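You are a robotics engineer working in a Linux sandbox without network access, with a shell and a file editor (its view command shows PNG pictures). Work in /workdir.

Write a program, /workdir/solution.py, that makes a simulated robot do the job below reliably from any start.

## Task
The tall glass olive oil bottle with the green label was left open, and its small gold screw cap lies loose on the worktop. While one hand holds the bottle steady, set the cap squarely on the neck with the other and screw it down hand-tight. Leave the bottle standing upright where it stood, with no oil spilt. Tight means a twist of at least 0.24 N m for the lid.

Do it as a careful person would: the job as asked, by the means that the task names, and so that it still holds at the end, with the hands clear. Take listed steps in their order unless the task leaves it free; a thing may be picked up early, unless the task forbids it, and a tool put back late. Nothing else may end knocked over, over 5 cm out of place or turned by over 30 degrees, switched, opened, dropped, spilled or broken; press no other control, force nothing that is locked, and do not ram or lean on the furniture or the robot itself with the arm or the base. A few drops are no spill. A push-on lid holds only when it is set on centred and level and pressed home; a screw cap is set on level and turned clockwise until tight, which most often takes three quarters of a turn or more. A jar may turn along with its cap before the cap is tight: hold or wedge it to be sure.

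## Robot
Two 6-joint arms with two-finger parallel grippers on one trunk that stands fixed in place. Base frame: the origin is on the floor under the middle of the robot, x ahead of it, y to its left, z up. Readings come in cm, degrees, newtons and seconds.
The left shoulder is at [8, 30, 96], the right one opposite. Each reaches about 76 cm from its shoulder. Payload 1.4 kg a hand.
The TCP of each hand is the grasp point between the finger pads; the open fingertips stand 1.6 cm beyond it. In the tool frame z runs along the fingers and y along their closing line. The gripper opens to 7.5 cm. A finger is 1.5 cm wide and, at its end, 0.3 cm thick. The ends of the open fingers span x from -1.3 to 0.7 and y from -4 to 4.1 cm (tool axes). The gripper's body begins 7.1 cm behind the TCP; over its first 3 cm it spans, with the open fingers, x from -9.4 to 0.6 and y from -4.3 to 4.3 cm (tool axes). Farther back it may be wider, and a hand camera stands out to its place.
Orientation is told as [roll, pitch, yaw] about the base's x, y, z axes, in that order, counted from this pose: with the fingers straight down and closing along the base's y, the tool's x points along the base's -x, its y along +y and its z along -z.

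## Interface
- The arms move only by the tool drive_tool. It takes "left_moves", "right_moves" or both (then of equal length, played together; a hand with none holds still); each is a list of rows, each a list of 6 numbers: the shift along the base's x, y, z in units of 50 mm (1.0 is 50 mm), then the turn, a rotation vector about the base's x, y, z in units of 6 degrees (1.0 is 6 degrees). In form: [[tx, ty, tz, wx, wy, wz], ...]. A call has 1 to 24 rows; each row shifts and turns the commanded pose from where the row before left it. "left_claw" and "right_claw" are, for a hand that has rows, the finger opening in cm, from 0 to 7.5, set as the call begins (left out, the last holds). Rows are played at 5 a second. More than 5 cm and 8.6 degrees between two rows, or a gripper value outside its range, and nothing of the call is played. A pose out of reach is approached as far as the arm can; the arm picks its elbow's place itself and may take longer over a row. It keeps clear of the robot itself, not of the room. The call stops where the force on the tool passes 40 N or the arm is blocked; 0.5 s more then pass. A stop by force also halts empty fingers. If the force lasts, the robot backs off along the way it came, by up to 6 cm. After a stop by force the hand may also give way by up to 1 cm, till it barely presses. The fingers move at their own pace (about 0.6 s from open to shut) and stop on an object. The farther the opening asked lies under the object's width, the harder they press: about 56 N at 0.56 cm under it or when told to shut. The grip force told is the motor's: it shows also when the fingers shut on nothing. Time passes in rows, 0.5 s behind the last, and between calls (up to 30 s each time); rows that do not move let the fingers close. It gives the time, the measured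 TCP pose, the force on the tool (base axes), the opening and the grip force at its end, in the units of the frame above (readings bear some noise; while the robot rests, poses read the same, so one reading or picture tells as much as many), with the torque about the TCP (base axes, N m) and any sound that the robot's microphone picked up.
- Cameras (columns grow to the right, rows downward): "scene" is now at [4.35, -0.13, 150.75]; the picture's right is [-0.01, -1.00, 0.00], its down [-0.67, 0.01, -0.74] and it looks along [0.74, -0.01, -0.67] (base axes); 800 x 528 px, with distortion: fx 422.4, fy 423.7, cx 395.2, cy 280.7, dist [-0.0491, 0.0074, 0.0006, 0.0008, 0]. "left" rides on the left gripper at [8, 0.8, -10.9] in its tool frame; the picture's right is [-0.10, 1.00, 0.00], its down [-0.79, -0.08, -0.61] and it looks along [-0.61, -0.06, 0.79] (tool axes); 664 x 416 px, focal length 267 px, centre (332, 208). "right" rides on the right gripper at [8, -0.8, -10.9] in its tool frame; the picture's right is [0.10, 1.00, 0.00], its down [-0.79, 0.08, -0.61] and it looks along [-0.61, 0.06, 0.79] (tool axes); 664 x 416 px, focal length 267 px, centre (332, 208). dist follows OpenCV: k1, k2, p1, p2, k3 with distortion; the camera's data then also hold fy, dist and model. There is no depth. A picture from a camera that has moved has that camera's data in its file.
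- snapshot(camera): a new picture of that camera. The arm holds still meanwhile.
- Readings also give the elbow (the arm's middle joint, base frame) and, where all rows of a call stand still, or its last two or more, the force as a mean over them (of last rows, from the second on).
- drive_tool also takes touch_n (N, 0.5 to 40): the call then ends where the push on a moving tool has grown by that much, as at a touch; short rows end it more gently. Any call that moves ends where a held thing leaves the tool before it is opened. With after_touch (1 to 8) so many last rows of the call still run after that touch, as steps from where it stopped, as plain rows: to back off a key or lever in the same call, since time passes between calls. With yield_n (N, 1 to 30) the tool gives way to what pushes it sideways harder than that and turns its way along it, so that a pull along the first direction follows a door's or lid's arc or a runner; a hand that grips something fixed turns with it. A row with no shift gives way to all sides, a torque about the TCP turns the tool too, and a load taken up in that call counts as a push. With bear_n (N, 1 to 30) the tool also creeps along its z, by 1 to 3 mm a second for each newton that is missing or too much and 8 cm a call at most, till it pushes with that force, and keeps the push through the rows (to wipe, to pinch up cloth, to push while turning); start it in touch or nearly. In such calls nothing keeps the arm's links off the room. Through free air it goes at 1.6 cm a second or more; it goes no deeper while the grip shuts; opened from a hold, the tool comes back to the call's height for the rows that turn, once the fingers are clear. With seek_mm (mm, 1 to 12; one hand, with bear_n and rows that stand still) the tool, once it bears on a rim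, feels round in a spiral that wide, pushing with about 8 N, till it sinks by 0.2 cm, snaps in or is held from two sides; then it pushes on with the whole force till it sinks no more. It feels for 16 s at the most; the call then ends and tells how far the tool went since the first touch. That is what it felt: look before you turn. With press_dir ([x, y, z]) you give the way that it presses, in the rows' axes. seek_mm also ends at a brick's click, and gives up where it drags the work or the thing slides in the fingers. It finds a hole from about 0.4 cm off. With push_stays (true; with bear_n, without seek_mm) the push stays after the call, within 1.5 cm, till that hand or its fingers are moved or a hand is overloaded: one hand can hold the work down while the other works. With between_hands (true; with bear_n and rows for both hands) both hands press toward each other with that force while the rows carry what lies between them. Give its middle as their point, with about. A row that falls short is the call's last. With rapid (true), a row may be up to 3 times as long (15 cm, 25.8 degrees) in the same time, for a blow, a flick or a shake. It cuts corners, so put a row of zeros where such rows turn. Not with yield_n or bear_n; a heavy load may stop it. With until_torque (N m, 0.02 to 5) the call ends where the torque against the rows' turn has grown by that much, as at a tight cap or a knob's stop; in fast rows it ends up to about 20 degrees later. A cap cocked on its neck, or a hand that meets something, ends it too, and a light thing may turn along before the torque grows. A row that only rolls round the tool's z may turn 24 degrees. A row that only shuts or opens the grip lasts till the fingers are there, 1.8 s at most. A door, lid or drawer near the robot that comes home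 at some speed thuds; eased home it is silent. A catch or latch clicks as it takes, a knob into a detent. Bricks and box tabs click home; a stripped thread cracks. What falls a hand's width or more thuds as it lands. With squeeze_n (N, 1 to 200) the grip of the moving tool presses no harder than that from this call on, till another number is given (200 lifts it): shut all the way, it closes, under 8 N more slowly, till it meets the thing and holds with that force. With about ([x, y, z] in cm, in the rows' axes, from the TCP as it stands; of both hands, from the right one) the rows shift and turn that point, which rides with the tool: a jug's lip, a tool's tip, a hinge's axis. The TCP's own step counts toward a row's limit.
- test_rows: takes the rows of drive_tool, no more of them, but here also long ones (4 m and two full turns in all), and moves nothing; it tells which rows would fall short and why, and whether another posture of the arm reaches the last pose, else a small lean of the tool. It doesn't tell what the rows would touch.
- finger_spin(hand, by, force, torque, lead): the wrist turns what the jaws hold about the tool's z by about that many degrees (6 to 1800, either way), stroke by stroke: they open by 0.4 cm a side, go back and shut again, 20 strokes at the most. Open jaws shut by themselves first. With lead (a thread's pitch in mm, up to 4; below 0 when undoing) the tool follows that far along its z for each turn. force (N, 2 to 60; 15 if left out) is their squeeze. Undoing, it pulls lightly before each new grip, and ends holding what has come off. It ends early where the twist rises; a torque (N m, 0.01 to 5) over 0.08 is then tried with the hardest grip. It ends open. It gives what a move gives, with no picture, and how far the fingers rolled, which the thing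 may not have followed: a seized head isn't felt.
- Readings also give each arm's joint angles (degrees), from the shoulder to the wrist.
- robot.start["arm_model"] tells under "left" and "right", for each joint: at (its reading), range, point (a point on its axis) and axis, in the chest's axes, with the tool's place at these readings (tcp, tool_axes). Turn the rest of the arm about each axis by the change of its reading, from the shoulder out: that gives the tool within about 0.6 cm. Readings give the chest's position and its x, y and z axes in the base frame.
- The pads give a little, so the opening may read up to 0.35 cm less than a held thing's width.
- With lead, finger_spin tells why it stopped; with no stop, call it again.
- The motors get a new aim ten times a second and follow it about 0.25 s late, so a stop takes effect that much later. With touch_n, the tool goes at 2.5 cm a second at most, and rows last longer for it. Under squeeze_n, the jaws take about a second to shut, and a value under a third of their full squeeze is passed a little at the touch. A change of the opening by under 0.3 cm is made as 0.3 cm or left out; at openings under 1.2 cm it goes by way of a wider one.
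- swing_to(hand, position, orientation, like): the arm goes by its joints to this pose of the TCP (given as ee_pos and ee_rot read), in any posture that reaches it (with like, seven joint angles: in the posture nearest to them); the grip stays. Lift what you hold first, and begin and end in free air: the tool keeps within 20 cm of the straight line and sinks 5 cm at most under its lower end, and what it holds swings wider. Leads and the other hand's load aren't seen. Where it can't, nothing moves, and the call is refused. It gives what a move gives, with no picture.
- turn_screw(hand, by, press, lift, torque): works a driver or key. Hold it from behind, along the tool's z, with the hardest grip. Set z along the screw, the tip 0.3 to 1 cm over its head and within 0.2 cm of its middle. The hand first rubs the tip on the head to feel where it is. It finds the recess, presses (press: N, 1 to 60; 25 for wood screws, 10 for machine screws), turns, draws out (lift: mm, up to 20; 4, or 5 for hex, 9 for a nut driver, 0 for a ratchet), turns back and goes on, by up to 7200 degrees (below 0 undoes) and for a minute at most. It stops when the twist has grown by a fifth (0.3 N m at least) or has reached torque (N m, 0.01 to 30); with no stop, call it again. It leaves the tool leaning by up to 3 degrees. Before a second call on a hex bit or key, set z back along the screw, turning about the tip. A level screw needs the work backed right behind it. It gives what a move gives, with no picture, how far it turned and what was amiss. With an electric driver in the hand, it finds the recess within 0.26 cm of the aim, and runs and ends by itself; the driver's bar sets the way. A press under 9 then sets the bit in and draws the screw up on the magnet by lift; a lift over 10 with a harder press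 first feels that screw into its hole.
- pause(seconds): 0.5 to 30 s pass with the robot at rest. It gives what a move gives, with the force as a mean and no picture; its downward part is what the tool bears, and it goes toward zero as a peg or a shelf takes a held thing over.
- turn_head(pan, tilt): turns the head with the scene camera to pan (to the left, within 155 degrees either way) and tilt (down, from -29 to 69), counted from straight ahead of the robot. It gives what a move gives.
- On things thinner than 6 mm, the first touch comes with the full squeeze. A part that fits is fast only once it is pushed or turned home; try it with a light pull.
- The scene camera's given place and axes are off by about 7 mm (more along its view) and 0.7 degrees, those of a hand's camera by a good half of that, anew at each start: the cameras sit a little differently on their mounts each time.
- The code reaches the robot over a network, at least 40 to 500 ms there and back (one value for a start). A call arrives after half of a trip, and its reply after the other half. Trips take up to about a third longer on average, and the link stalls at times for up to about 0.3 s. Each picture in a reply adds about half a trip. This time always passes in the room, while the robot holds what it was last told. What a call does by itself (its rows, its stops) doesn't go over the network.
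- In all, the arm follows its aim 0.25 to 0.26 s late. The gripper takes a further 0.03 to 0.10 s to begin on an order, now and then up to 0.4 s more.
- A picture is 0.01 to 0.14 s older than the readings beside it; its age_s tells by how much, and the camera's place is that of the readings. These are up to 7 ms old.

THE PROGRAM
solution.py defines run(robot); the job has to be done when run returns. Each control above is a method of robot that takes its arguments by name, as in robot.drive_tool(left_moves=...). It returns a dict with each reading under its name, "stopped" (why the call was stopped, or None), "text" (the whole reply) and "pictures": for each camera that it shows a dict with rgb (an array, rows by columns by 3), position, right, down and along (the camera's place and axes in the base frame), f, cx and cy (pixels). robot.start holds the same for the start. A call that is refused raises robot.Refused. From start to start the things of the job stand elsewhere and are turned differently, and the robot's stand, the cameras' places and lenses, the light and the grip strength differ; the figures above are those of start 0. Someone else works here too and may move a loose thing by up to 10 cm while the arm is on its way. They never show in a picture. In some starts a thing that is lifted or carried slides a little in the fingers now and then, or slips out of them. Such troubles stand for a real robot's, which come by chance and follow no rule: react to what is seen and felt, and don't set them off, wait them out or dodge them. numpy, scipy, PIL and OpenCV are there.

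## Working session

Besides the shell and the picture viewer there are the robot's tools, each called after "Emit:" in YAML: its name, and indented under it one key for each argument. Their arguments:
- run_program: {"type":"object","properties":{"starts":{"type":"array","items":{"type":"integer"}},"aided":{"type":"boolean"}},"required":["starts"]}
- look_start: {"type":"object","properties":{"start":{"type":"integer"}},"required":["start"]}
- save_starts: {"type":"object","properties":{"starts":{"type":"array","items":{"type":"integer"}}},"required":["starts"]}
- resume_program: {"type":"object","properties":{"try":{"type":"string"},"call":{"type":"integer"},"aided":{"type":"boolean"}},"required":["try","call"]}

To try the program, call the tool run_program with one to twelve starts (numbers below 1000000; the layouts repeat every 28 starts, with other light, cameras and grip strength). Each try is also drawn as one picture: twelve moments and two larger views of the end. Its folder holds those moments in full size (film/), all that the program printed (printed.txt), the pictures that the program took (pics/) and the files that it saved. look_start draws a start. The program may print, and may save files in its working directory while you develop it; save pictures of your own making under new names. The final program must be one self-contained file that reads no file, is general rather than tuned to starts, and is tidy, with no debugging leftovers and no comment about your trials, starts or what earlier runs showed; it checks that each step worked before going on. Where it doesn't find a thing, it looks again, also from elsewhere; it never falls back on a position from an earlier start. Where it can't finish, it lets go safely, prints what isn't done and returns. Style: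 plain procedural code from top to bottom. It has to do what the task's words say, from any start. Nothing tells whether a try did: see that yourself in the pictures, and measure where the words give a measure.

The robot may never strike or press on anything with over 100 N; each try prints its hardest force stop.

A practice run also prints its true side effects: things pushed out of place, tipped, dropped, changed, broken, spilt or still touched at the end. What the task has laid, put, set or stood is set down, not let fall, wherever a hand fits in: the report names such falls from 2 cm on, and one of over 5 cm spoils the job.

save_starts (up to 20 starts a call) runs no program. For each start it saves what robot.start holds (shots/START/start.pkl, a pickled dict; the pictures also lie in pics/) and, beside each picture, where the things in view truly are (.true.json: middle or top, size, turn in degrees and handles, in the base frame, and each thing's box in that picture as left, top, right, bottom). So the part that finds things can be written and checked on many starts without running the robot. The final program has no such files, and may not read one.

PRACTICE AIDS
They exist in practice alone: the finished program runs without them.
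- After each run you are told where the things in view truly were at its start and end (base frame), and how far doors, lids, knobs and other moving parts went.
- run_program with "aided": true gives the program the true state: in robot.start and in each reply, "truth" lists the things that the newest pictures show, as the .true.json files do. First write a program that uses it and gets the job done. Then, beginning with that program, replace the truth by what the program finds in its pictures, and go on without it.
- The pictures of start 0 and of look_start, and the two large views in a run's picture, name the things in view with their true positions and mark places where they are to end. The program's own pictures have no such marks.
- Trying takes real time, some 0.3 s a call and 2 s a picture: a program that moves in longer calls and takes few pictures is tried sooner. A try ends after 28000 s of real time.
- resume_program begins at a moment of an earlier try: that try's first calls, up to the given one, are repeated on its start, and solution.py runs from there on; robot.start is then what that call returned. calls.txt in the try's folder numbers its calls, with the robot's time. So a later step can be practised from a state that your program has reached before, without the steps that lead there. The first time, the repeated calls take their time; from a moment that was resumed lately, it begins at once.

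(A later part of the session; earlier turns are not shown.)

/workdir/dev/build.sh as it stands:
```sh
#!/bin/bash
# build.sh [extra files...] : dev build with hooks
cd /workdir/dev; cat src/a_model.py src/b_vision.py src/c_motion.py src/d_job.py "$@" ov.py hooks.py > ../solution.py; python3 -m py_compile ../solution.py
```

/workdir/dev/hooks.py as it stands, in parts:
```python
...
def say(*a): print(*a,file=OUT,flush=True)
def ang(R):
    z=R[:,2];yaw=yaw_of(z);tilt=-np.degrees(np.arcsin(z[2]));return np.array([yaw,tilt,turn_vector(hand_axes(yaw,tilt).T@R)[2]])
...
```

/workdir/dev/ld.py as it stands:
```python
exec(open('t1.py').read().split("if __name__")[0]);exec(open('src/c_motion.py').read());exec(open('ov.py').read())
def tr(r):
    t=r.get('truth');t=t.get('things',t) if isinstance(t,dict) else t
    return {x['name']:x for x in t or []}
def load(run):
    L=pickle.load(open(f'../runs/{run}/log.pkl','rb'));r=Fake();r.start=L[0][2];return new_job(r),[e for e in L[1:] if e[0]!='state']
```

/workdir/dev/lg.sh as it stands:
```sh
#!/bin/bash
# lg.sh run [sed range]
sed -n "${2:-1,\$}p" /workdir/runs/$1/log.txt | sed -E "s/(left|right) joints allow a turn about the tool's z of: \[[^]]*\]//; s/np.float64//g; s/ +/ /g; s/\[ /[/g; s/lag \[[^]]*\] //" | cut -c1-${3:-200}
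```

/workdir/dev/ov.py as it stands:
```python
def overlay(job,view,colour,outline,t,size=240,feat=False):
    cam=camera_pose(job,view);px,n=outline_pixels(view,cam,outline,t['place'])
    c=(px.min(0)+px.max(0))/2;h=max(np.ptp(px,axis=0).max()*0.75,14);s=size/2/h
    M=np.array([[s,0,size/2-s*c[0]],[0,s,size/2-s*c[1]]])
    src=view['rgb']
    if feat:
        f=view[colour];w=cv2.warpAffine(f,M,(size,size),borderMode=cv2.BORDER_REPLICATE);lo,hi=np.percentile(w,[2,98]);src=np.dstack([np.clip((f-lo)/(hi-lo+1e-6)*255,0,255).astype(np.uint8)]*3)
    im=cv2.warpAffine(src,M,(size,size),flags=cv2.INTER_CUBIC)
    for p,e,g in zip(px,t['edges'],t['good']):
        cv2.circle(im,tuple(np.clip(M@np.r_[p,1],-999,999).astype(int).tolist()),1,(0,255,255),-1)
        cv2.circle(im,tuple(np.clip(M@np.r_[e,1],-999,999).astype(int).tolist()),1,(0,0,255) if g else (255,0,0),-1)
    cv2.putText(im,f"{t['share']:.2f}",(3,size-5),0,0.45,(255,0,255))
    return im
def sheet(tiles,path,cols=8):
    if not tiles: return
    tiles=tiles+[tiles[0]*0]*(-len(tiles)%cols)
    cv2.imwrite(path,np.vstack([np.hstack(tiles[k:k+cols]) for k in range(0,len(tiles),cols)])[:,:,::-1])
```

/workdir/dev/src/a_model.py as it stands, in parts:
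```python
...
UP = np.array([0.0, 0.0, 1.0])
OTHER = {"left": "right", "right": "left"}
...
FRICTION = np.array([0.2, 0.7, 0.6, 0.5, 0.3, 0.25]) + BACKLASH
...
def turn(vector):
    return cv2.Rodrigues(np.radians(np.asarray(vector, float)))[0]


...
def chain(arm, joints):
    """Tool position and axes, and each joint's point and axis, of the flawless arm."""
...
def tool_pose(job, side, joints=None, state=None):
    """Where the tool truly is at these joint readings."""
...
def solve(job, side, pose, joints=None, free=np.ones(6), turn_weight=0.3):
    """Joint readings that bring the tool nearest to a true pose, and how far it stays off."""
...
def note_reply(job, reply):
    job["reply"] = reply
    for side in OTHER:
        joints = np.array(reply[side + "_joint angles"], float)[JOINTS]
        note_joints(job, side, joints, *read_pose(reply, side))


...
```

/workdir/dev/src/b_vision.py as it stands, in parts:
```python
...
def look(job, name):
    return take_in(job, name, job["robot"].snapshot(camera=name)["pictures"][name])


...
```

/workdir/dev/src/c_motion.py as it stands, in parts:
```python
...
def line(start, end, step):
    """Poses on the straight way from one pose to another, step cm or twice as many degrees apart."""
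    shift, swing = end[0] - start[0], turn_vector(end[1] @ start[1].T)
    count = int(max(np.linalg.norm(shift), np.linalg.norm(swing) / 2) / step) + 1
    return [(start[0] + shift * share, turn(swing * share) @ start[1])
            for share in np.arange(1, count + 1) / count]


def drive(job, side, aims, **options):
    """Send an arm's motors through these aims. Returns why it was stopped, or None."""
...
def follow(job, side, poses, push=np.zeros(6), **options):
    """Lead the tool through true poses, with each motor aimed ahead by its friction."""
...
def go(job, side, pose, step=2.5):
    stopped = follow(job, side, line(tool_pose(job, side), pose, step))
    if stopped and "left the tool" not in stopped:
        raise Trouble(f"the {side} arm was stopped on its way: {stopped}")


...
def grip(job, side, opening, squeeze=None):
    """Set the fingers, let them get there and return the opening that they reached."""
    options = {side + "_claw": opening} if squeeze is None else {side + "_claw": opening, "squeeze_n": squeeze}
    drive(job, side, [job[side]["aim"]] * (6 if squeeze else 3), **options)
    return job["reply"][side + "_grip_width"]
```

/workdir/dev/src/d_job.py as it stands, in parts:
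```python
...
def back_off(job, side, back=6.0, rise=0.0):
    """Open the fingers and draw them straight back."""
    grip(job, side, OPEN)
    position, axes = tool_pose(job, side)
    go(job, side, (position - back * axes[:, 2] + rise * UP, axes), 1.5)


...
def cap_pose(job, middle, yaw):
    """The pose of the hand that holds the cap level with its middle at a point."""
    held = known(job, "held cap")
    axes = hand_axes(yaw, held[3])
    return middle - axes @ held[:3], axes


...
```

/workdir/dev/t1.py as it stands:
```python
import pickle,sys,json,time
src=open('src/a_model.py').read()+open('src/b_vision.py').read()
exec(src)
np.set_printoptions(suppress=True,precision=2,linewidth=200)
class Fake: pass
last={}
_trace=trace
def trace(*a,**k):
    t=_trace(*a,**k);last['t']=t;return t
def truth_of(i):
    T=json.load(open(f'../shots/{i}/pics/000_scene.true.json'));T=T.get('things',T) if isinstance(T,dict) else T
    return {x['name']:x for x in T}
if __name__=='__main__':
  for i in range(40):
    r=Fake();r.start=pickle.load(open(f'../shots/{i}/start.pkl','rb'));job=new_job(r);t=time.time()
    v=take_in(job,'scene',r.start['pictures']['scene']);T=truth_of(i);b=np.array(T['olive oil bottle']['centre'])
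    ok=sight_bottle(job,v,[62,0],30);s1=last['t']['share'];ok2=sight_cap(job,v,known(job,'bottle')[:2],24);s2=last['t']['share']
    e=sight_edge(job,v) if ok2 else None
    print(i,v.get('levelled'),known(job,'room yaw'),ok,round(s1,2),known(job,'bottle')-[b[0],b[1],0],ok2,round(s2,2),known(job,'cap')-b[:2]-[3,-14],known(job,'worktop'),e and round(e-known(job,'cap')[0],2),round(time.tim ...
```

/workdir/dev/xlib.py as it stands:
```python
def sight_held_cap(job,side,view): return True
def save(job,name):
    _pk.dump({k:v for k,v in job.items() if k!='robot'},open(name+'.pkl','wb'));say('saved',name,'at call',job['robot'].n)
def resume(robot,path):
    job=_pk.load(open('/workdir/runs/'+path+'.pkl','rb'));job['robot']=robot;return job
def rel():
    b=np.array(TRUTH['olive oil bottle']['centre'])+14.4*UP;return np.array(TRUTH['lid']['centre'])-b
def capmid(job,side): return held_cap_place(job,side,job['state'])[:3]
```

```bash
cd /workdir; dev/lg.sh 010_start16 '1,$' 170 | grep -v plan_ | sed -n '44,78p'; cd dev; cat > t16.py <<'E'
exec(open('ld.py').read())
job,L=load(sys.argv[1]);s=sys.argv[2];arm=job[s];arm['limits'][0,2]=5
cmd=chain(arm,arm['at'])[:2];job['state'][:]=0
for n,(k,kw,r) in enumerate(L,1):
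    if k!='drive_tool': continue
    q0=arm['motors'].copy();note_reply(job,r)
    for row in kw.get(s+'_moves',[]):
        row=np.array(row);cmd=(cmd[0]+5*row[:3],turn(6*row[3:])@cmd[1])
    if r['stopped']: cmd=chain(arm,arm['motors'])[:2]
    if int(sys.argv[3])<=n<=int(sys.argv[4]) and s+'_moves' in kw:
        a=solve(job,s,cmd)[0];print(n,'q',arm['motors'][1:4],'aim',a[1:4],'lag',(a-arm['motors'])[1:4],'dq',(arm['motors']-q0)[1:4],r['time'])
E
python3 t16.py 010_start16 right 52 78
```

```text
#17 t33.1 r n3 p [69.92 -14.08 92.47] a [13.9 40.1 0.1] F [-8. -1. -2.] T [0.04 -0.06 0.02] w 7.49 
#18 t34.5 r n3 p [69.99 -14.08 92.97] a [13.8 39.9 0. ] F [-7. -1. -2.] T [0.02 -0.06 0.01] w 7.49 
#19 t35.9 r n3 p [69.97 -14.1 92.43] a [13.8 40.1 -0.1] F [-3. -1. 1.] T [0.02 -0.06 -0.02] w 7.49 
#20 t37.4 r n3 p [69.93 -14.1 92.44] a [13.9 40.2 -0.1] F [-5. -1. -1.] T [0.01 -0.05 0.01] w 7.49 
#21 t38.8 r n3 p [70. -14.06 93.1 ] a [14.1 39.9 0.3] F [-8. -2. -2.] T [-0.03 -0.03 0.04] w 7.49 
 settled 0.42 [0.04 0.05 0.41] [0.23 -0.09 0.1 ]
#22 t43.0 r n6 p [69.99 -14.05 93.13] a [14.1 40.1 0.4] F [-0. -0. 1.] T [-0.08 0.04 -0.05] w 3.17 {'right_claw': 0.0, 'squeeze_n': 25} 
#23 t44.6 r n4 p [70. -14.07 94.61] a [14.2 39.8 0.4] F [-8. -1. -1.] T [0. 0.01 -0.03] w 3.17 
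#24 t46.4 r n5 p [63.98 -13.13 93.74] a [16. 40.7 -0.1] F [7. 2. 0.] T [0.04 0.06 0.05] w 3.17 
#25 t47.9 r n3 p [64.05 -13.1 93.18] a [16.1 40.1 -0.1] F [6. 2. 0.] T [-0.06 0.08 -0.05] w 3.17 
 settled 0.11 [-0.01 0.1 0.05] [-0.08 0.07 0.03]
#26 t49.5 r n3 p [64.02 -13.1 93.04] a [16.2 40.1 -0. ] F [4. 1. 0.] T [0.01 0.02 -0.01] w 7.49 {'right_claw': 7.5} 
#27 t51.3 r n5 p [60.9 -13.97 97.31] a [16.3 40.4 -0. ] F [7. 2. 1.] T [-0.01 -0.04 -0.02] w 7.49 
#28 t53.3 r n4 p [57.52 -14.89 98.76] a [16.6 30.2 0. ] F [4. 1. 0.] T [0. 0.06 -0.01] w 7.49 
#29 look right True oli[67.0, 0.0, 105.4] y-90 t0 lid[64.1, -13.0, 92.0] y-87 t0
 trace gold 1.0 [64.25 -12.99 92. ]
 learn True -> [64.31 -12.97 91.93]
#30 t55.7 r n4 p [61.78 -13.78 95.26] a [16.1 30.4 -0.1] F [-5. -2. -0.] T [-0.05 0.07 0.07] w 7.49 
#31 look right None oli[67.0, 0.0, 105.4] y-90 t0 lid[64.1, -13.0, 92.0] y-87 t0
 trace gold 0.69 [65.68 -12.25 91.53]
 learn True -> [64.97 -12.68 91.88]
#32 t59.8 r n13 p [62.87 -13.27 92.93] a [16.2 -2.3 0.1] F [0. -1. 3.] T [-0.05 0.06 0.01] w 7.49 
#33 t61.8 r n5 p [64.98 -12.66 92.3 ] a [16.2 -2.7 0.1] F [-3. -2. 2.] T [0.01 -0.05 0. ] w 7.49 
 settled 0.12 [0.01 0.02 0.12] [-0.01 0.28 -0.03]
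#34 t66.4 r n6 p [64.99 -12.61 92.12] a [16.4 -2.7 -0.1] F [-1. -0. 1.] T [0. -0.06 -0.03] w 3.02 {'right_claw': 0.0, 'squeeze_n': 25} 
capper right [0.23 -0. -0.05 -2.67]
#35 t68.1 r n4 p [65. -12.61 93.87] a [16.4 -2.3 -0.1] F [-0. -1. -3.] T [0.04 -0.09 0.01] w 3.02 oli[67.0, 0.0, 105.4] y-90 t0 lid[64.1, -12.7, 93.7] y-87 t0
#36 t71.5 r n13 p [64.9 -12.59 122. ] a [16.5 -2.8 -0. ] F [-5. -2. -2.] T [0. -0.07 0.03] w 2.99 oli[67.0, 0.0, 105.4] y-90 t0 lid[63.1, -12.9, 122.1] y-90 t1
#37 t73.1 r n4 p [68.58 -7.13 124.05] a [26. -3. -0.1] F [-8. -3. -6.] T [0.01 -0.1 -0.05] w 2.99 oli[67.0, 0.0, 105.4] y-90 t0 lid[66.8, -7.7, 124.1] y-80 t1
#38 look right True oli[67.0, 0.0, 105.4] y-90 t0 lid[66.8, -7.7, 124.1] y-80 t1
#39 t77.6 l n15 p [53. 0.07 98.87] a [-0. 0.1 0.1] F [-3. 4. 1.] T [0.03 0.04 -0.07] w 7.49 oli[67.0, 0.0, 105.4] y-90 t0 lid[66.8, -7.7, 124.1] y-80 t1
#40 look left True oli[67.0, 0.0, 105.4] y-90 t0 lid[66.8, -7.7, 124.1] y-80 t1
 trace green 0.9 [67.44 -0.09 101.17 -0.24]
 learn True -> [67.47 -0.09 100.95 -0.59]
#41 t80.0 l n4 p [58.84 0.03 98.9 ] a [-0.4 0. 0.1] F [-4. 2. 1.] T [-0.01 -0.04 0.05] w 7.49 oli[67.0, 0.0, 105.4] y-90 t0 lid[66.8, -7.6, 124.1] y-80 t1
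53 q [48.54 25.31 11.05] aim [50.02 23.4  12.19] lag [ 1.48 -1.91  1.14] dq [  7.55 -10.83   2.63] 98.5
54 q [50.37 22.62 12.04] aim [50.97 22.5  12.28] lag [ 0.6  -0.12  0.24] dq [ 1.83 -2.69  0.99] 99.9
55 q [49.55 24.32 11.06] aim [48.93 24.48 10.74] lag [-0.63  0.16 -0.32] dq [-0.81  1.71 -0.98] 101.3
56 q [49.31 21.42 11.91] aim [48.93 23.52 10.55] lag [-0.38  2.1  -1.36] dq [-0.24 -2.9   0.85] 102.7
57 q [48.55 28.31  8.79] aim [48.93 25.88  9.65] lag [ 0.37 -2.43  0.85] dq [-0.76  6.89 -3.12] 104.1
58 q [48.33 24.53 10.53] aim [50.05 22.5  12.  ] lag [ 1.72 -2.03  1.47] dq [-0.23 -3.78  1.74] 105.6
59 q [50.14 25.33 11.01] aim [51.21 22.5  12.39] lag [ 1.07 -2.83  1.38] dq [1.81 0.8  0.49] 107.0
61 q [50.17 21.85 12.09] aim [50.05 23.4  11.18] lag [-0.12  1.55 -0.91] dq [ 0.03 -3.47  1.07] 110.8
62 q [50.31 22.33 12.22] aim [48.98 25.5  10.05] lag [-1.33  3.17 -2.18] dq [0.13 0.47 0.13] 112.2
64 q [47.97 27.1  11.3 ] aim [48.19 25.9  12.1 ] lag [ 0.22 -1.2   0.8 ] dq [-2.33  4.78 -0.92] 114.8
65 q [47.62 23.91 13.19] aim [48.19 24.31 13.16] lag [ 0.58  0.4  -0.03] dq [-0.36 -3.19  1.88] 116.4
66 q [48.06 26.43 12.03] aim [48.19 26.82 11.35] lag [ 0.14  0.4  -0.68] dq [ 0.44  2.51 -1.15] 117.9
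67 q [47.77 26.71 11.73] aim [48.19 24.85 12.89] lag [ 0.43 -1.85  1.17] dq [-0.29  0.28 -0.31] 119.3
68 q [47.6  26.54 12.13] aim [48.19 24.5  13.18] lag [ 0.6  -2.05  1.06] dq [-0.17 -0.17  0.4 ] 120.7
69 q [47.55 25.31 10.93] aim [48.19 24.5  11.04] lag [ 0.64 -0.81  0.11] dq [-0.05 -1.23 -1.19] 122.2
70 q [47.85 26.41 12.43] aim [48.19 26.99 12.04] lag [ 0.34  0.58 -0.4 ] dq [0.31 1.1  1.5 ] 123.6
72 q [45.74 33.22  8.22] aim [44.18 34.1   6.89] lag [-1.56  0.87 -1.32] dq [-2.11  6.81 -4.22] 125.4
73 q [44.83 30.23  9.81] aim [44.18 30.87  9.62] lag [-0.65  0.64 -0.18] dq [-0.91 -2.99  1.59] 126.8
74 q [44.7  34.53  7.08] aim [44.18 34.25  6.9 ] lag [-0.51 -0.27 -0.19] dq [-0.14  4.29 -2.72] 128.3
75 q [44.46 32.55  7.56] aim [44.18 33.49  6.59] lag [-0.28  0.94 -0.98] dq [-0.23 -1.98  0.48] 129.8
76 q [44.69 35.59  6.07] aim [44.18 35.51  5.48] lag [-0.51 -0.08 -0.59] dq [ 0.23  3.04 -1.49] 131.2
77 q [44.48 32.21  8.1 ] aim [44.18 33.5   7.38] lag [-0.3   1.29 -0.72] dq [-0.21 -3.38  2.03] 132.6
78 q [44.69 35.76  6.07] aim [44.18 35.81  5.79] lag [-0.51  0.05 -0.28] dq [ 0.21  3.55 -2.03] 134.1
```

```bash
cd /workdir/dev; cat > x1.py <<'E'
def run(robot):
    job=resume(robot,'010_start2/hover');side=job['capper'];look(job,side)
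    M=capmid(job,side)-rel();yaw=0
    go(job,side,cap_pose(job,M+2*UP,yaw),1)
    for up in (1.2,0.4,-0.4,-1.2,-2.0):
        follow(job,side,line(tool_pose(job,side),cap_pose(job,M+up*UP,yaw),0.2));say('  up',up)
    look(job,side);save(job,'on')
    for k in range(12):
        c=capmid(job,side);c[:2]=M[:2];c[2]-=0.2
        for y in (-25,-50):
            follow(job,side,line(tool_pose(job,side),cap_pose(job,c,y),1.5))
            if abs(job['reply'][side+'_wrist_torque'][2])>0.3: break
        else:
            grip(job,side,4.5);c[2]+=0.2
            go(job,side,cap_pose(job,c,yaw),2.5);grip(job,side,0,25);save(job,f'stroke{k}');continue
        break
    look(job,side)
    grip(job,side,7.5);back_off(job,side);look(job,side);back_off(job,OTHER[side],10)
E
./build.sh xlib.py x1.py
```

```text
(no output)
```

Emit:
resume_program:
  try: "010_start2"
  call: 59
  aided: true

```text
start 2: the program ran to its end; ended at 197 s after 46 calls; force stops 0; side effects: none; picture: runs/011_start2/film.png
truly, at the start (base frame, cm): olive oil bottle middle [57.0, 10.0, 105.4], turned -90.0 degrees; lid middle [60.0, -4.0, 92.0], turned -90.0 degrees; top tool unit drawer middle [74.2, 24.9, 78.6], slid to 0.0 (shut 0.0, open 47.5); crockery cupboard door middle [54.4, -27.2, 51.4], turned to 0.0 degrees (shut 0.0, open 108.0); second tool unit drawer middle [74.2, 24.9, 64.1], slid to 0.0 (shut 0.0, open 47.5)
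truly, at the end (base frame, cm): olive oil bottle middle [57.1, 10.1, 105.4], turned -90.0 degrees; lid middle [57.1, 10.1, 119.2], turned -22.0 degrees; top tool unit drawer middle [74.2, 24.9, 78.6], slid to 0.0 (shut 0.0, open 47.5); spray button middle [86.5, 32.5, 110.3], slid to -0.0 (shut 0.0, open 0.3); second tool unit drawer middle [74.2, 24.9, 64.1], slid to 0.0 (shut 0.0, open 47.5); cooking spray can middle [86.5, 32.5, 100.1], turned -90.0 degrees
truly, parts that move: top tool unit drawer slides from 0 (shut) to 475 (open) mm: 0 at the start, 0 to 0 on the way, 0 at the end; crockery cupboard door turns from 0 (shut) to 108 (open) degrees: 0 at the start, 0 to 0 on the way, 0 at the end; second tool unit drawer slides from 0 (shut) to 475 (open) mm: 0 at the start, 0 to 0 on the way, 0 at the end; kitchen scale tare button slides from 0 (shut) to 2 (open) mm: -0 at the start, -0 to -0 on the way, -0 at the end; spray button slides from 0 (shut) to 3 (open) mm: -0 at the start, -0 to -0 on the way, -0 at the end
```

```bash
cd /workdir; dev/lg.sh 011_start2 '1,$' 220 | grep -v saved | sed -E "s/\{'left_claw': //; s/'squeeze_n'/sq/"
```

```text
#1 look left True oli[57.0, 10.0, 105.4] y-90 t0 lid[56.9, 10.0, 122.0] y-84 t0
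#2 t98.1 l n12 p [57.74 10.09 121.95] a [0. 3.6 0.1] F [-2. 2. -1.] T [0.01 0.02 -0.06] w 3.12 oli[57.0, 10.0, 105.4] y-90 t0 lid[57.2, 10.0, 121.8] y-63 t1
#3 t99.7 l n5 p [57.74 10.09 121.09] a [0. 3.4 0.3] F [4. -2. 3.] T [-0.03 0.06 -0.05] w 3.12 oli[57.0, 10.0, 105.4] y-90 t0 lid[57.2, 10.0, 120.8] y-63 t1
 up 1.2
#4 t101.3 l n5 p [57.67 10.1 121.04] a [-0. 2.5 -0.4] F [2. -1. 1.] T [0.01 0.04 -0.03] w 3.12 oli[57.0, 10.0, 105.4] y-90 t0 lid[57.1, 10.0, 120.8] y-63 t1
 up 0.4
#5 t103.5 l n8 p [57.67 10.08 121.06] a [-0.1 0.9 -1.3] F [4. -2. 4.] T [0.07 0.13 0.01] w 3.12 oli[57.0, 10.0, 105.4] y-90 t0 lid[57.1, 10.0, 120.9] y-63 t3
 up -0.4
#6 t106.5 l n12 p [57.9 10.01 121.05] a [0.3 -1.1 -2.1] F [0. 0. 3.] T [0.01 0.09 0.05] w 3.12 oli[57.1, 10.0, 105.4] y-90 t0 lid[57.3, 9.9, 120.9] y-62 t5
 up -1.2
#7 t110.4 l n16 p [57.9 9.9 121.04] a [0. -2.2 -2.9] F [-0. 0. 3.] T [0. 0.02 0.01] w 3.12 oli[57.1, 10.0, 105.4] y-90 t0 lid[57.4, 9.9, 121.0] y-63 t6
 up -2.0
#8 look left True oli[57.1, 10.0, 105.4] y-90 t0 lid[57.4, 9.9, 121.0] y-63 t6
#9 t113.2 l n10 p [57.65 10.06 120.87] a [-25. 3.5 -0.1] F [-4. 0. -2.] T [-0.07 -0.04 0.04] w 3.12 oli[57.1, 10.0, 105.4] y-90 t0 lid[57.1, 10.1, 120.6] y-88 t1
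#10 t115.8 l n10 p [57.61 9.91 120.7 ] a [-50.4 3.5 -0.3] F [-3. 0. -1.] T [0. 0. 0.08] w 3.12 oli[57.1, 10.0, 105.4] y-90 t0 lid[57.0, 10.2, 120.4] y-113 t1
#11 t117.2 l n3 p [57.6 9.92 120.7 ] a [-50.4 3.5 -0.3] F [-4. -1. -1.] T [-0.01 -0.01 0.04] w 4.52 4.5} oli[57.1, 10.0, 105.4] y-90 t0 lid[57.1, 10.1, 119.5] y-113 t0
#12 t120.3 l n12 p [57.69 10.04 120.98] a [0.1 3.5 0.1] F [-2. 1. -1.] T [-0.01 0.01 -0.02] w 4.52 oli[57.1, 10.0, 105.4] y-90 t0 lid[57.1, 10.0, 119.5] y-113 t0
#13 t122.8 l n6 p [57.68 10.04 120.99] a [0.2 3.5 0.1] F [-2. 2. -0.] T [-0.04 0. -0.08] w 3.08 0, sq: 25} oli[57.1, 10.0, 105.4] y-90 t0 lid[57.1, 10.0, 119.5] y-113 t0
#14 t125.5 l n10 p [57.67 9.98 120.99] a [-24.9 2.6 -0.1] F [2. -1. 1.] T [-0.01 0. 0.12] w 3.08 oli[57.0, 10.0, 105.4] y-90 t0 lid[57.0, 10.1, 119.4] y-138 t0
#15 t128.1 l n10 p [57.6 9.86 120.89] a [-50.1 3. 0. ] F [-2. -1. -0.] T [-0.07 0.03 0.08] w 3.08 oli[57.0, 10.1, 105.4] y-90 t0 lid[57.0, 10.1, 119.4] y-163 t0
#16 t129.5 l n3 p [57.68 9.99 120.78] a [-49.9 3.1 -0.1] F [-6. -1. -2.] T [-0.03 -0.08 0.06] w 4.49 4.5} oli[57.0, 10.1, 105.4] y-90 t0 lid[57.0, 10.1, 119.4] y-163 t0
#17 t132.3 l n11 p [57.7 10.05 120.81] a [0.1 3.3 0.2] F [-3. 3. -4.] T [0.01 -0.07 -0.05] w 4.49 oli[57.0, 10.0, 105.4] y-90 t0 lid[57.0, 10.0, 119.4] y-163 t0
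#18 t134.9 l n6 p [57.7 10.05 120.87] a [0.2 3.5 0.2] F [-1. 0. -0.] T [0.01 0.05 -0.08] w 3.04 0, sq: 25} oli[57.1, 10.0, 105.4] y-90 t0 lid[57.0, 10.0, 119.4] y-163 t0
#19 t137.6 l n10 p [57.67 9.99 120.9 ] a [-24.8 2.5 0.1] F [2. -2. 2.] T [0. 0.1 0.06] w 3.04 oli[57.0, 10.1, 105.4] y-90 t0 lid[57.0, 10.1, 119.4] y172 t0
#20 t140.2 l n10 p [57.63 9.84 120.78] a [-50.1 2.8 0.3] F [-2. -0. 0.] T [0.02 0.08 0.1 ] w 3.08 oli[57.0, 10.1, 105.4] y-90 t0 lid[57.0, 10.2, 119.4] y147 t0
#21 t141.6 l n3 p [57.68 10.05 120.78] a [-50. 2.8 0.3] F [-4. -0. -1.] T [-0.02 0. 0.03] w 4.49 4.5} oli[57.0, 10.1, 105.4] y-90 t0 lid[57.0, 10.1, 119.3] y147 t0
#22 t144.4 l n11 p [57.65 9.99 120.7 ] a [-0. 3.4 0.3] F [-4. 1. -3.] T [0.02 -0.05 -0.04] w 4.49 oli[57.0, 10.1, 105.4] y-90 t0 lid[57.0, 10.1, 119.3] y147 t0
#23 t147.0 l n6 p [57.66 10.02 120.8 ] a [0.1 3.3 0. ] F [-1. 2. 1.] T [0.03 0.1 -0.09] w 3.08 0, sq: 25} oli[57.1, 10.0, 105.4] y-90 t0 lid[57.0, 10.0, 119.3] y147 t0
#24 t149.6 l n10 p [57.66 9.98 120.82] a [-25.1 2.5 -0.1] F [1. -2. 1.] T [-0.07 -0.04 0.1 ] w 3.08 oli[57.1, 10.1, 105.4] y-90 t0 lid[57.0, 10.1, 119.3] y122 t0
#25 t152.2 l n10 p [57.62 9.83 120.72] a [-50.1 2.8 0. ] F [-5. -1. 1.] T [-0.16 -0.07 0.11] w 3.08 oli[57.1, 10.1, 105.4] y-90 t0 lid[57.0, 10.1, 119.3] y97 t0
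#26 t154.0 l n3 p [57.6 9.82 120.75] a [-50.1 2.8 -0.1] F [2. -1. 0.] T [-0.02 0.02 0. ] w 4.49 4.5} oli[57.1, 10.1, 105.4] y-90 t0 lid[57.0, 10.1, 119.3] y97 t0
#27 t157.1 l n12 p [57.67 10.05 120.65] a [-0. 3.3 0.3] F [-3. 3. -3.] T [0.03 -0.03 -0.07] w 4.49 oli[57.1, 10.1, 105.4] y-90 t0 lid[57.0, 10.1, 119.3] y97 t0
#28 t160.3 l n6 p [57.72 10.07 120.68] a [0.2 3.5 0.1] F [-1. 2. 1.] T [0. 0.03 -0.05] w 3.04 0, sq: 25} oli[57.1, 10.0, 105.4] y-90 t0 lid[57.0, 10.0, 119.3] y97 t0
#29 t163.0 l n10 p [57.73 10.01 120.69] a [-25. 2.6 -0.1] F [2. -2. 1.] T [-0.05 0.03 0.12] w 3.04 oli[57.1, 10.1, 105.4] y-90 t0 lid[57.0, 10.1, 119.3] y71 t0
#30 t165.6 l n10 p [57.61 9.81 120.58] a [-50.2 2.9 0. ] F [-5. -0. -0.] T [-0.08 -0.07 0.09] w 3.04 oli[57.0, 10.1, 105.4] y-90 t0 lid[57.0, 10.2, 119.2] y46 t0
#31 t167.8 l n3 p [57.62 9.83 120.66] a [-50. 2.7 0.1] F [0. -0. 0.] T [-0.05 -0.04 0.01] w 4.45 4.5} oli[57.0, 10.1, 105.4] y-90 t0 lid[57.0, 10.1, 119.2] y46 t0
#32 t170.8 l n12 p [57.68 10.06 120.5 ] a [-0. 3.5 0.2] F [-4. 3. -3.] T [0. -0.05 -0.03] w 4.45 oli[57.0, 10.1, 105.4] y-90 t0 lid[57.0, 10.1, 119.2] y46 t0
#33 t173.4 l n6 p [57.68 10.06 120.54] a [0.1 3.4 0.3] F [-1. 2. 0.] T [0.01 0.05 -0.1 ] w 3.08 0, sq: 25} oli[57.0, 10.0, 105.4] y-90 t0 lid[57.0, 10.0, 119.2] y46 t0
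#34 t176.0 l n10 p [57.68 9.98 120.56] a [-24.9 2.5 0.2] F [1. -1. -0.] T [-0.05 -0.06 0.06] w 3.08 oli[57.0, 10.1, 105.4] y-90 t0 lid[57.0, 10.1, 119.2] y21 t0
#35 t178.6 l n10 p [57.66 9.87 120.46] a [-50. 3.1 0.1] F [-2. -1. 0.] T [-0.11 -0.1 0.23] w 3.08 oli[57.1, 10.1, 105.4] y-90 t0 lid[57.0, 10.2, 119.2] y-4 t0
#36 t180.2 l n3 p [57.67 9.88 120.48] a [-49.9 3. 0. ] F [0. 0. 1.] T [-0.01 0.01 0. ] w 4.49 4.5} oli[57.1, 10.1, 105.4] y-90 t0 lid[57.1, 10.1, 119.2] y-4 t0
#37 t183.0 l n11 p [57.64 10.08 120.4 ] a [0.1 3.5 0.2] F [-2. 2. -1.] T [0.04 0.09 -0.07] w 4.49 oli[57.1, 10.1, 105.4] y-90 t0 lid[57.1, 10.1, 119.2] y-4 t0
#38 t185.6 l n6 p [57.63 10.09 120.41] a [0.2 3.5 0.2] F [-2. 2. 0.] T [-0.08 -0.07 -0.05] w 3.08 0, sq: 25} oli[57.1, 10.0, 105.4] y-90 t0 lid[57.1, 10.0, 119.2] y-4 t0
#39 t188.2 l n10 p [57.76 10.1 120.43] a [-23.7 2.5 -0.4] F [2. -3. 1.] T [-0.05 0.07 0.47] w 3.08 oli[57.1, 10.2, 105.4] y-90 t0 lid[57.0, 10.3, 119.2] y-22 t0
#40 look left True oli[57.1, 10.2, 105.4] y-90 t0 lid[57.0, 10.3, 119.2] y-22 t0
#41 t190.1 l n3 p [57.78 10.2 120.38] a [-24.7 2.5 -0.4] F [1. -1. -0.] T [-0.08 0. 0.04] w 7.49 7.5} oli[57.1, 10.1, 105.4] y-90 t0 lid[57.1, 10.1, 119.2] y-22 t0
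#42 t191.3 l n3 p [57.78 10.2 120.38] a [-24.7 2.5 -0.4] F [0. -1. -0.] T [-0.04 0.04 0.06] w 7.49 7.5} oli[57.1, 10.1, 105.4] y-90 t0 lid[57.1, 10.1, 119.2] y-22 t0
#43 t192.9 l n5 p [52.27 12.86 120.59] a [-24.5 2.9 -0.4] F [4. -2. 3.] T [-0.05 0.01 0.06] w 7.49 oli[57.1, 10.1, 105.4] y-90 t0 lid[57.1, 10.1, 119.2] y-22 t0
#44 look left True oli[57.1, 10.1, 105.4] y-90 t0 lid[57.1, 10.1, 119.2] y-22 t0
#45 t194.4 r n3 p [57.1 10.13 93.95] a [0.2 0.2 -0.3] F [-1. -0. -0.] T [-0.01 -0.02 -0.05] w 7.45 {'right_claw': 7.5} oli[57.1, 10.1, 105.4] y-90 t0 lid[57.1, 10.1, 119.2] y-22 t0
#46 t196.6 r n8 p [47.04 10.09 93.65] a [0.4 0.6 -0.4] F [1. 4. -3.] T [-0.05 0.05 0.05] w 7.45 oli[57.1, 10.1, 105.4] y-90 t0 lid[57.1, 10.1, 119.2] y-22 t0
```

View /workdir/runs/011_start2/film.png

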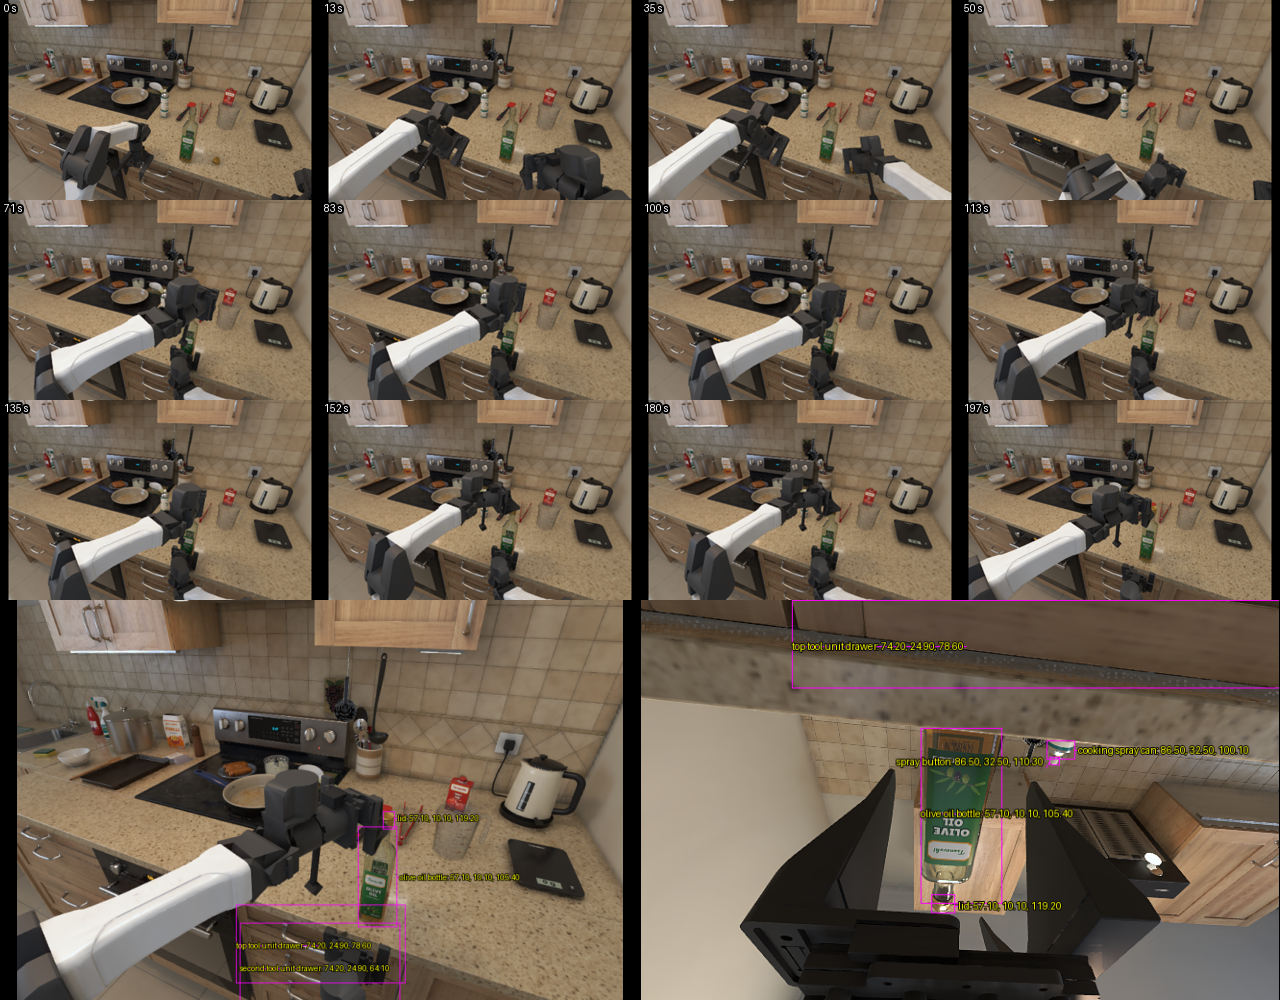

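```bash
cd /workdir/dev; grep saved ../runs/011_start2/log.txt | tail -2; sed -n '1,2p;95,99p' ../runs/011_start2/calls.txt; cat > x2.py <<'E'
def run(robot):
    job=resume(robot,'011_start2/stroke4');side=job['capper'];look(job,side);look(job,OTHER[side])
    c=capmid(job,side);c[2]-=0.1
    for sq,ys in ((25,range(-5,-51,-5)),(56,range(-5,-51,-5))):
        for y in ys:
            P=cap_pose(job,c,y);arm=job[side];g=solve(job,side,P)[0];a=g+np.sign(g-arm['joints'])*FRICTION*[1,0,0,0,1,0]
            drive(job,side,[arm['aim']+(a-arm['aim'])*k/3 for k in (1,2,3,3,3,3)]);say('   J5 lag',(arm['aim']-arm['motors']),'holder',job['reply'][OTHER[side]+'_wrist_torque'],ang(tool_pose(job,OTHER[side])[1]))
        grip(job,side,4.5);go(job,side,cap_pose(job,c,0),2.5);grip(job,side,0,56)
    grip(job,side,7.5);back_off(job,side);look(job,side);back_off(job,OTHER[side],10)
E
./build.sh xlib.py x2.py
```

```text
saved stroke4 at call 33
saved stroke5 at call 38
1 0.3 s snapshot
2 3.0 s drive_tool
95 180.2 s drive_tool
96 183.0 s drive_tool
97 185.6 s drive_tool
98 188.2 s drive_tool
99 188.3 s snapshot
```

Emit:
resume_program:
  try: "011_start2"
  call: 92
  aided: true

```text
start 2: the program ran to its end; ended at 231 s after 34 calls; force stops 0; side effects: none; picture: runs/012_start2/film.png
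truly, at the start (base frame, cm): olive oil bottle middle [57.0, 10.0, 105.4], turned -90.0 degrees; lid middle [60.0, -4.0, 92.0], turned -90.0 degrees; top tool unit drawer middle [74.2, 24.9, 78.6], slid to 0.0 (shut 0.0, open 47.5); crockery cupboard door middle [54.4, -27.2, 51.4], turned to 0.0 degrees (shut 0.0, open 108.0); second tool unit drawer middle [74.2, 24.9, 64.1], slid to 0.0 (shut 0.0, open 47.5)
truly, at the end (base frame, cm): olive oil bottle middle [57.1, 10.0, 105.4], turned -91.0 degrees; lid middle [57.1, 10.0, 119.1], turned -24.0 degrees; top tool unit drawer middle [74.2, 24.9, 78.6], slid to 0.0 (shut 0.0, open 47.5); second tool unit drawer middle [74.2, 24.9, 64.1], slid to 0.0 (shut 0.0, open 47.5); spray button middle [86.5, 32.5, 110.3], slid to -0.0 (shut 0.0, open 0.3)
truly, parts that move: top tool unit drawer slides from 0 (shut) to 475 (open) mm: 0 at the start, 0 to 0 on the way, 0 at the end; crockery cupboard door turns from 0 (shut) to 108 (open) degrees: 0 at the start, 0 to 0 on the way, 0 at the end; second tool unit drawer slides from 0 (shut) to 475 (open) mm: 0 at the start, 0 to 0 on the way, 0 at the end; spray button slides from 0 (shut) to 3 (open) mm: -0 at the start, -0 to -0 on the way, -0 at the end
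```

```bash
cd /workdir; dev/lg.sh 012_start2 '1,$' 220 | grep -v saved | sed -E "s/\{'left_claw': //; s/'squeeze_n'/sq/; s/ p \[[^]]*\]//" | paste -sd' ' | sed 's/ #/\n#/g'
```

```text
#1 look left True oli[57.0, 10.0, 105.4] y-90 t0 lid[57.0, 10.0, 119.2] y46 t0
#2 look right True oli[57.0, 10.0, 105.4] y-90 t0 lid[57.0, 10.0, 119.2] y46 t0
#3 t175.7 l n6 a [-4.6 3.3 0.2] F [2. -2. 3.] T [0.05 0.15 0.08] w 3.08 oli[57.1, 10.0, 105.4] y-90 t0 lid[57.1, 10.0, 119.2] y42 t0  J5 holder [-0.05, 0.04, -0.05] [0.12 0.08 0.05]
#4 t177.5 l n6 a [-9.7 2.9 0.2] F [4. -2. 3.] T [0.07 0.12 0.09] w 3.08 oli[57.1, 10.0, 105.4] y-90 t0 lid[57.1, 10.0, 119.2] y37 t0  J5 holder [-0.06, -0.12, 0.0] [0.12 0.09 -0.03]
#5 t179.3 l n6 a [-14.6 2.9 0.2] F [3. -2. 3.] T [0.07 0.13 0.04] w 3.08 oli[57.1, 10.1, 105.4] y-90 t0 lid[57.1, 10.1, 119.2] y32 t0  J5 holder [-0.06, -0.01, 0.0] [0.12 0.09 -0.03]
#6 t181.1 l n6 a [-20.1 2.8 0.2] F [3. -2. 2.] T [0.08 0.05 0.04] w 3.08 oli[57.1, 10.1, 105.4] y-90 t0 lid[57.2, 10.1, 119.2] y27 t0  J5 holder [-0.09, -0.1, 0.01] [0.13 0.09 -0.04]
#7 t182.8 l n6 a [-25. 2.6 0.2] F [2. -1. -0.] T [-0.02 -0.13 0.08] w 3.08 oli[57.1, 10.1, 105.4] y-90 t0 lid[57.1, 10.1, 119.2] y22 t0  J5 holder [-0.12, -0.23, -0.02] [0.13 0.09 -0.14]
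#8 t184.6 l n6 a [-29.7 2.6 0.2] F [-3. 0. -5.] T [-0.07 -0.17 0.13] w 3.08 oli[57.0, 10.1, 105.4] y-90 t0 lid[57.0, 10.2, 119.2] y17 t0  J5 holder [-0.07, 0.03, -0.03] [0.13 0.03 -0.28]
#9 t186.4 l n6 a [-34.7 2.7 0.1] F [-4. 1. -3.] T [-0.04 -0.14 0.1 ] w 3.08 oli[57.0, 10.2, 105.4] y-90 t1 lid[56.9, 10.2, 119.2] y12 t1  J5 holder [-0.1, 0.04, -0.02] [0.13 0.03 -0.38]
#10 t188.2 l n6 a [-40. 2.9 0.2] F [-4. -1. -3.] T [-0.11 -0.14 0.12] w 3.08 oli[57.0, 10.2, 105.4] y-90 t1 lid[56.9, 10.2, 119.2] y6 t1  J5 holder [-0.12, 0.0, -0.02] [0.18 0.04 -0.39]
#11 t190.0 l n6 a [-44.6 2.9 0.1] F [-4. -1. -3.] T [-0.08 -0.17 0.19] w 3.08 oli[57.0, 10.2, 105.4] y-90 t1 lid[56.9, 10.3, 119.2] y2 t1  J5 holder [-0.14, 0.04, -0.12] [0.18 0.03 -0.5 ]
#12 t191.8 l n6 a [-49.6 3. 0. ] F [-5. 0. -0.] T [-0.04 -0.16 0.24] w 3.08 oli[57.0, 10.2, 105.4] y-90 t1 lid[56.9, 10.3, 119.2] y-3 t1  J5 holder [-0.07, -0.07, -0.26] [0.18 0.01 -0.52]
#13 t193.6 l n3 a [-49.6 3. 0. ] F [-1. -1. 1.] T [-0.02 0.04 0. ] w 4.49 4.5} oli[57.0, 10.1, 105.4] y-90 t0 lid[56.9, 10.1, 119.2] y-3 t0
#14 t196.4 l n11 a [-0.1 3.4 0.3] F [-7. 5. -6.] T [-0.01 -0.02 -0.02] w 4.49 oli[57.0, 10.1, 105.4] y-90 t0 lid[56.9, 10.1, 119.2] y-3 t0
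#15 t198.4 l n6 a [0.3 3.6 0.4] F [-1. -0. 0.] T [0.1 0.05 -0.07] w 3.04 0, sq: 56} oli[57.0, 10.0, 105.4] y-90 t0 lid[57.0, 10.0, 119.2] y-3 t0
#16 t200.2 l n6 a [-4.3 3.5 0.2] F [4. -3. 3.] T [0.12 0.11 0.33] w 3.04 oli[57.1, 10.1, 105.4] y-90 t0 lid[57.1, 10.1, 119.2] y-8 t0  J5 holder [-0.13, -0.05, -0.33] [0.04 0.05 -0.06]
#17 t202.0 l n6 a [-8.9 3.1 0.1] F [1. -2. 0.] T [0.02 0.05 0.37] w 3.04 oli[57.1, 10.1, 105.4] y-90 t0 lid[57.1, 10.1, 119.2] y-12 t0  J5 holder [-0.15, -0.02, -0.24] [0.05 0.04 -0.16]
#18 t203.8 l n6 a [-13.6 3.4 0.2] F [1. -2. 2.] T [0.06 -0.09 0.37] w 3.04 oli[57.2, 10.1, 105.4] y-90 t0 lid[57.2, 10.1, 119.2] y-17 t0  J5 holder [-0.16, 0.05, -0.27] [0.12 0.05 -0.17]
#19 t205.6 l n6 a [-18.7 3.2 0. ] F [2. -3. 1.] T [0.09 -0.04 0.51] w 3.04 oli[57.2, 10.1, 105.4] y-90 t0 lid[57.3, 10.2, 119.2] y-22 t1  J5 holder [-0.22, 0.06, -0.4] [0.12 0.04 -0.28]
#20 t207.4 l n6 a [-22.7 3. -0.3] F [4. -3. 3.] T [0.07 0.07 0.84] w 3.04 oli[57.2, 10.2, 105.4] y-90 t1 lid[57.3, 10.4, 119.2] y-23 t1  J5 holder [-0.32, 0.11, -0.62] [0.12 0.01 -0.63]
#21 t209.2 l n6 a [-27. 2.9 -0.5] F [-3. -3. -2.] T [-0.05 -0.14 0.92] w 3.04 oli[57.1, 10.3, 105.4] y-90 t1 lid[57.1, 10.7, 119.2] y-23 t1  J5 holder [-0.37, 0.02, -0.67] [0.12 -0.01 -1.18]
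#22 t211.0 l n6 a [-31.7 2.9 -0.7] F [-3. -3. -1.] T [-0.12 -0.01 0.93] w 3.04 oli[57.0, 10.4, 105.5] y-90 t2 lid[57.0, 10.9, 119.2] y-24 t2  J5 holder [-0.49, -0.13, -0.69] [0.08 -0.01 -1.61]
#23 t212.7 l n6 a [-36.9 3.3 -0.8] F [-3. -2. -3.] T [-0.18 -0.13 0.83] w 3.0 oli[57.0, 10.4, 105.5] y-90 t2 lid[56.9, 10.9, 119.2] y-24 t2  J5 holder [-0.46, -0.01, -0.63] [0.05 -0.01 -1.61]
#24 t214.5 l n6 a [-42.7 3.3 -0.9] F [-4. -2. -4.] T [-0.2 -0.09 0.67] w 3.0 oli[56.9, 10.4, 105.5] y-91 t2 lid[56.9, 10.9, 119.2] y-24 t2  J5 holder [-0.43, -0.08, -0.42] [-0.05 -0.02 -1.61]
#25 t216.3 l n6 a [-47.5 3.4 -1. ] F [-5. -3. -3.] T [-0.06 -0.14 0.85] w 2.96 oli[56.9, 10.5, 105.5] y-91 t2 lid[56.8, 10.9, 119.2] y-24 t2  J5 holder [-0.54, 0.14, -0.68] [-0.06 -0.03 -1.74]
#26 t217.7 l n3 a [-49.6 3.2 -0.8] F [-4. 0. -2.] T [-0.03 0.04 0.05] w 4.45 4.5} oli[57.0, 10.2, 105.4] y-91 t1 lid[56.9, 10.3, 119.2] y-23 t1
#27 t220.5 l n11 a [-0.1 3.5 0.2] F [-4. 3. -3.] T [-0.01 -0.03 -0.06] w 4.45 oli[57.0, 10.1, 105.4] y-91 t0 lid[56.9, 10.1, 119.2] y-24 t0
#28 t222.5 l n6 a [0.4 3.4 0.3] F [-2. 2. -0.] T [0.02 0.11 -0.06] w 3.04 0, sq: 56} oli[57.0, 10.0, 105.4] y-91 t0 lid[56.9, 10.0, 119.2] y-24 t0
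#29 t223.9 l n3 a [0.3 3.4 0.3] F [-1. 2. 0.] T [0.07 0.06 -0.03] w 7.45 7.5} oli[57.0, 10.0, 105.4] y-91 t0 lid[56.9, 10.0, 119.2] y-24 t0
#30 t225.1 l n3 a [0.3 3.4 0.3] F [-2. 1. -0.] T [0.01 0.06 -0.04] w 7.45 7.5} oli[57.0, 10.0, 105.4] y-91 t0 lid[56.9, 10.0, 119.2] y-24 t0
#31 t226.9 l n6 a [0.4 3.6 0.5] F [4. -1. 2.] T [-0.01 0.01 -0.05] w 7.45 oli[57.0, 10.0, 105.4] y-91 t0 lid[56.9, 10.0, 119.2] y-24 t0
#32 look left True oli[57.0, 10.0, 105.4] y-91 t0 lid[56.9, 10.0, 119.2] y-24 t0
#33 t228.6 r n3 a [-0. 0.1 -0. ] F [1. 2. 0.] T [-0.04 0. -0.02] w 7.45 {'right_claw': 7.5} oli[57.1, 10.0, 105.4] y-91 t0 lid[57.1, 10.0, 119.1] y-24 t0
#34 t230.8 r n8 a [0.3 0.5 0. ] F [3. 4. -2.] T [-0.04 0.04 0.06] w 7.45 oli[57.1, 10.0, 105.4] y-91 t0 lid[57.1, 10.0, 119.1] y-24 t0
```

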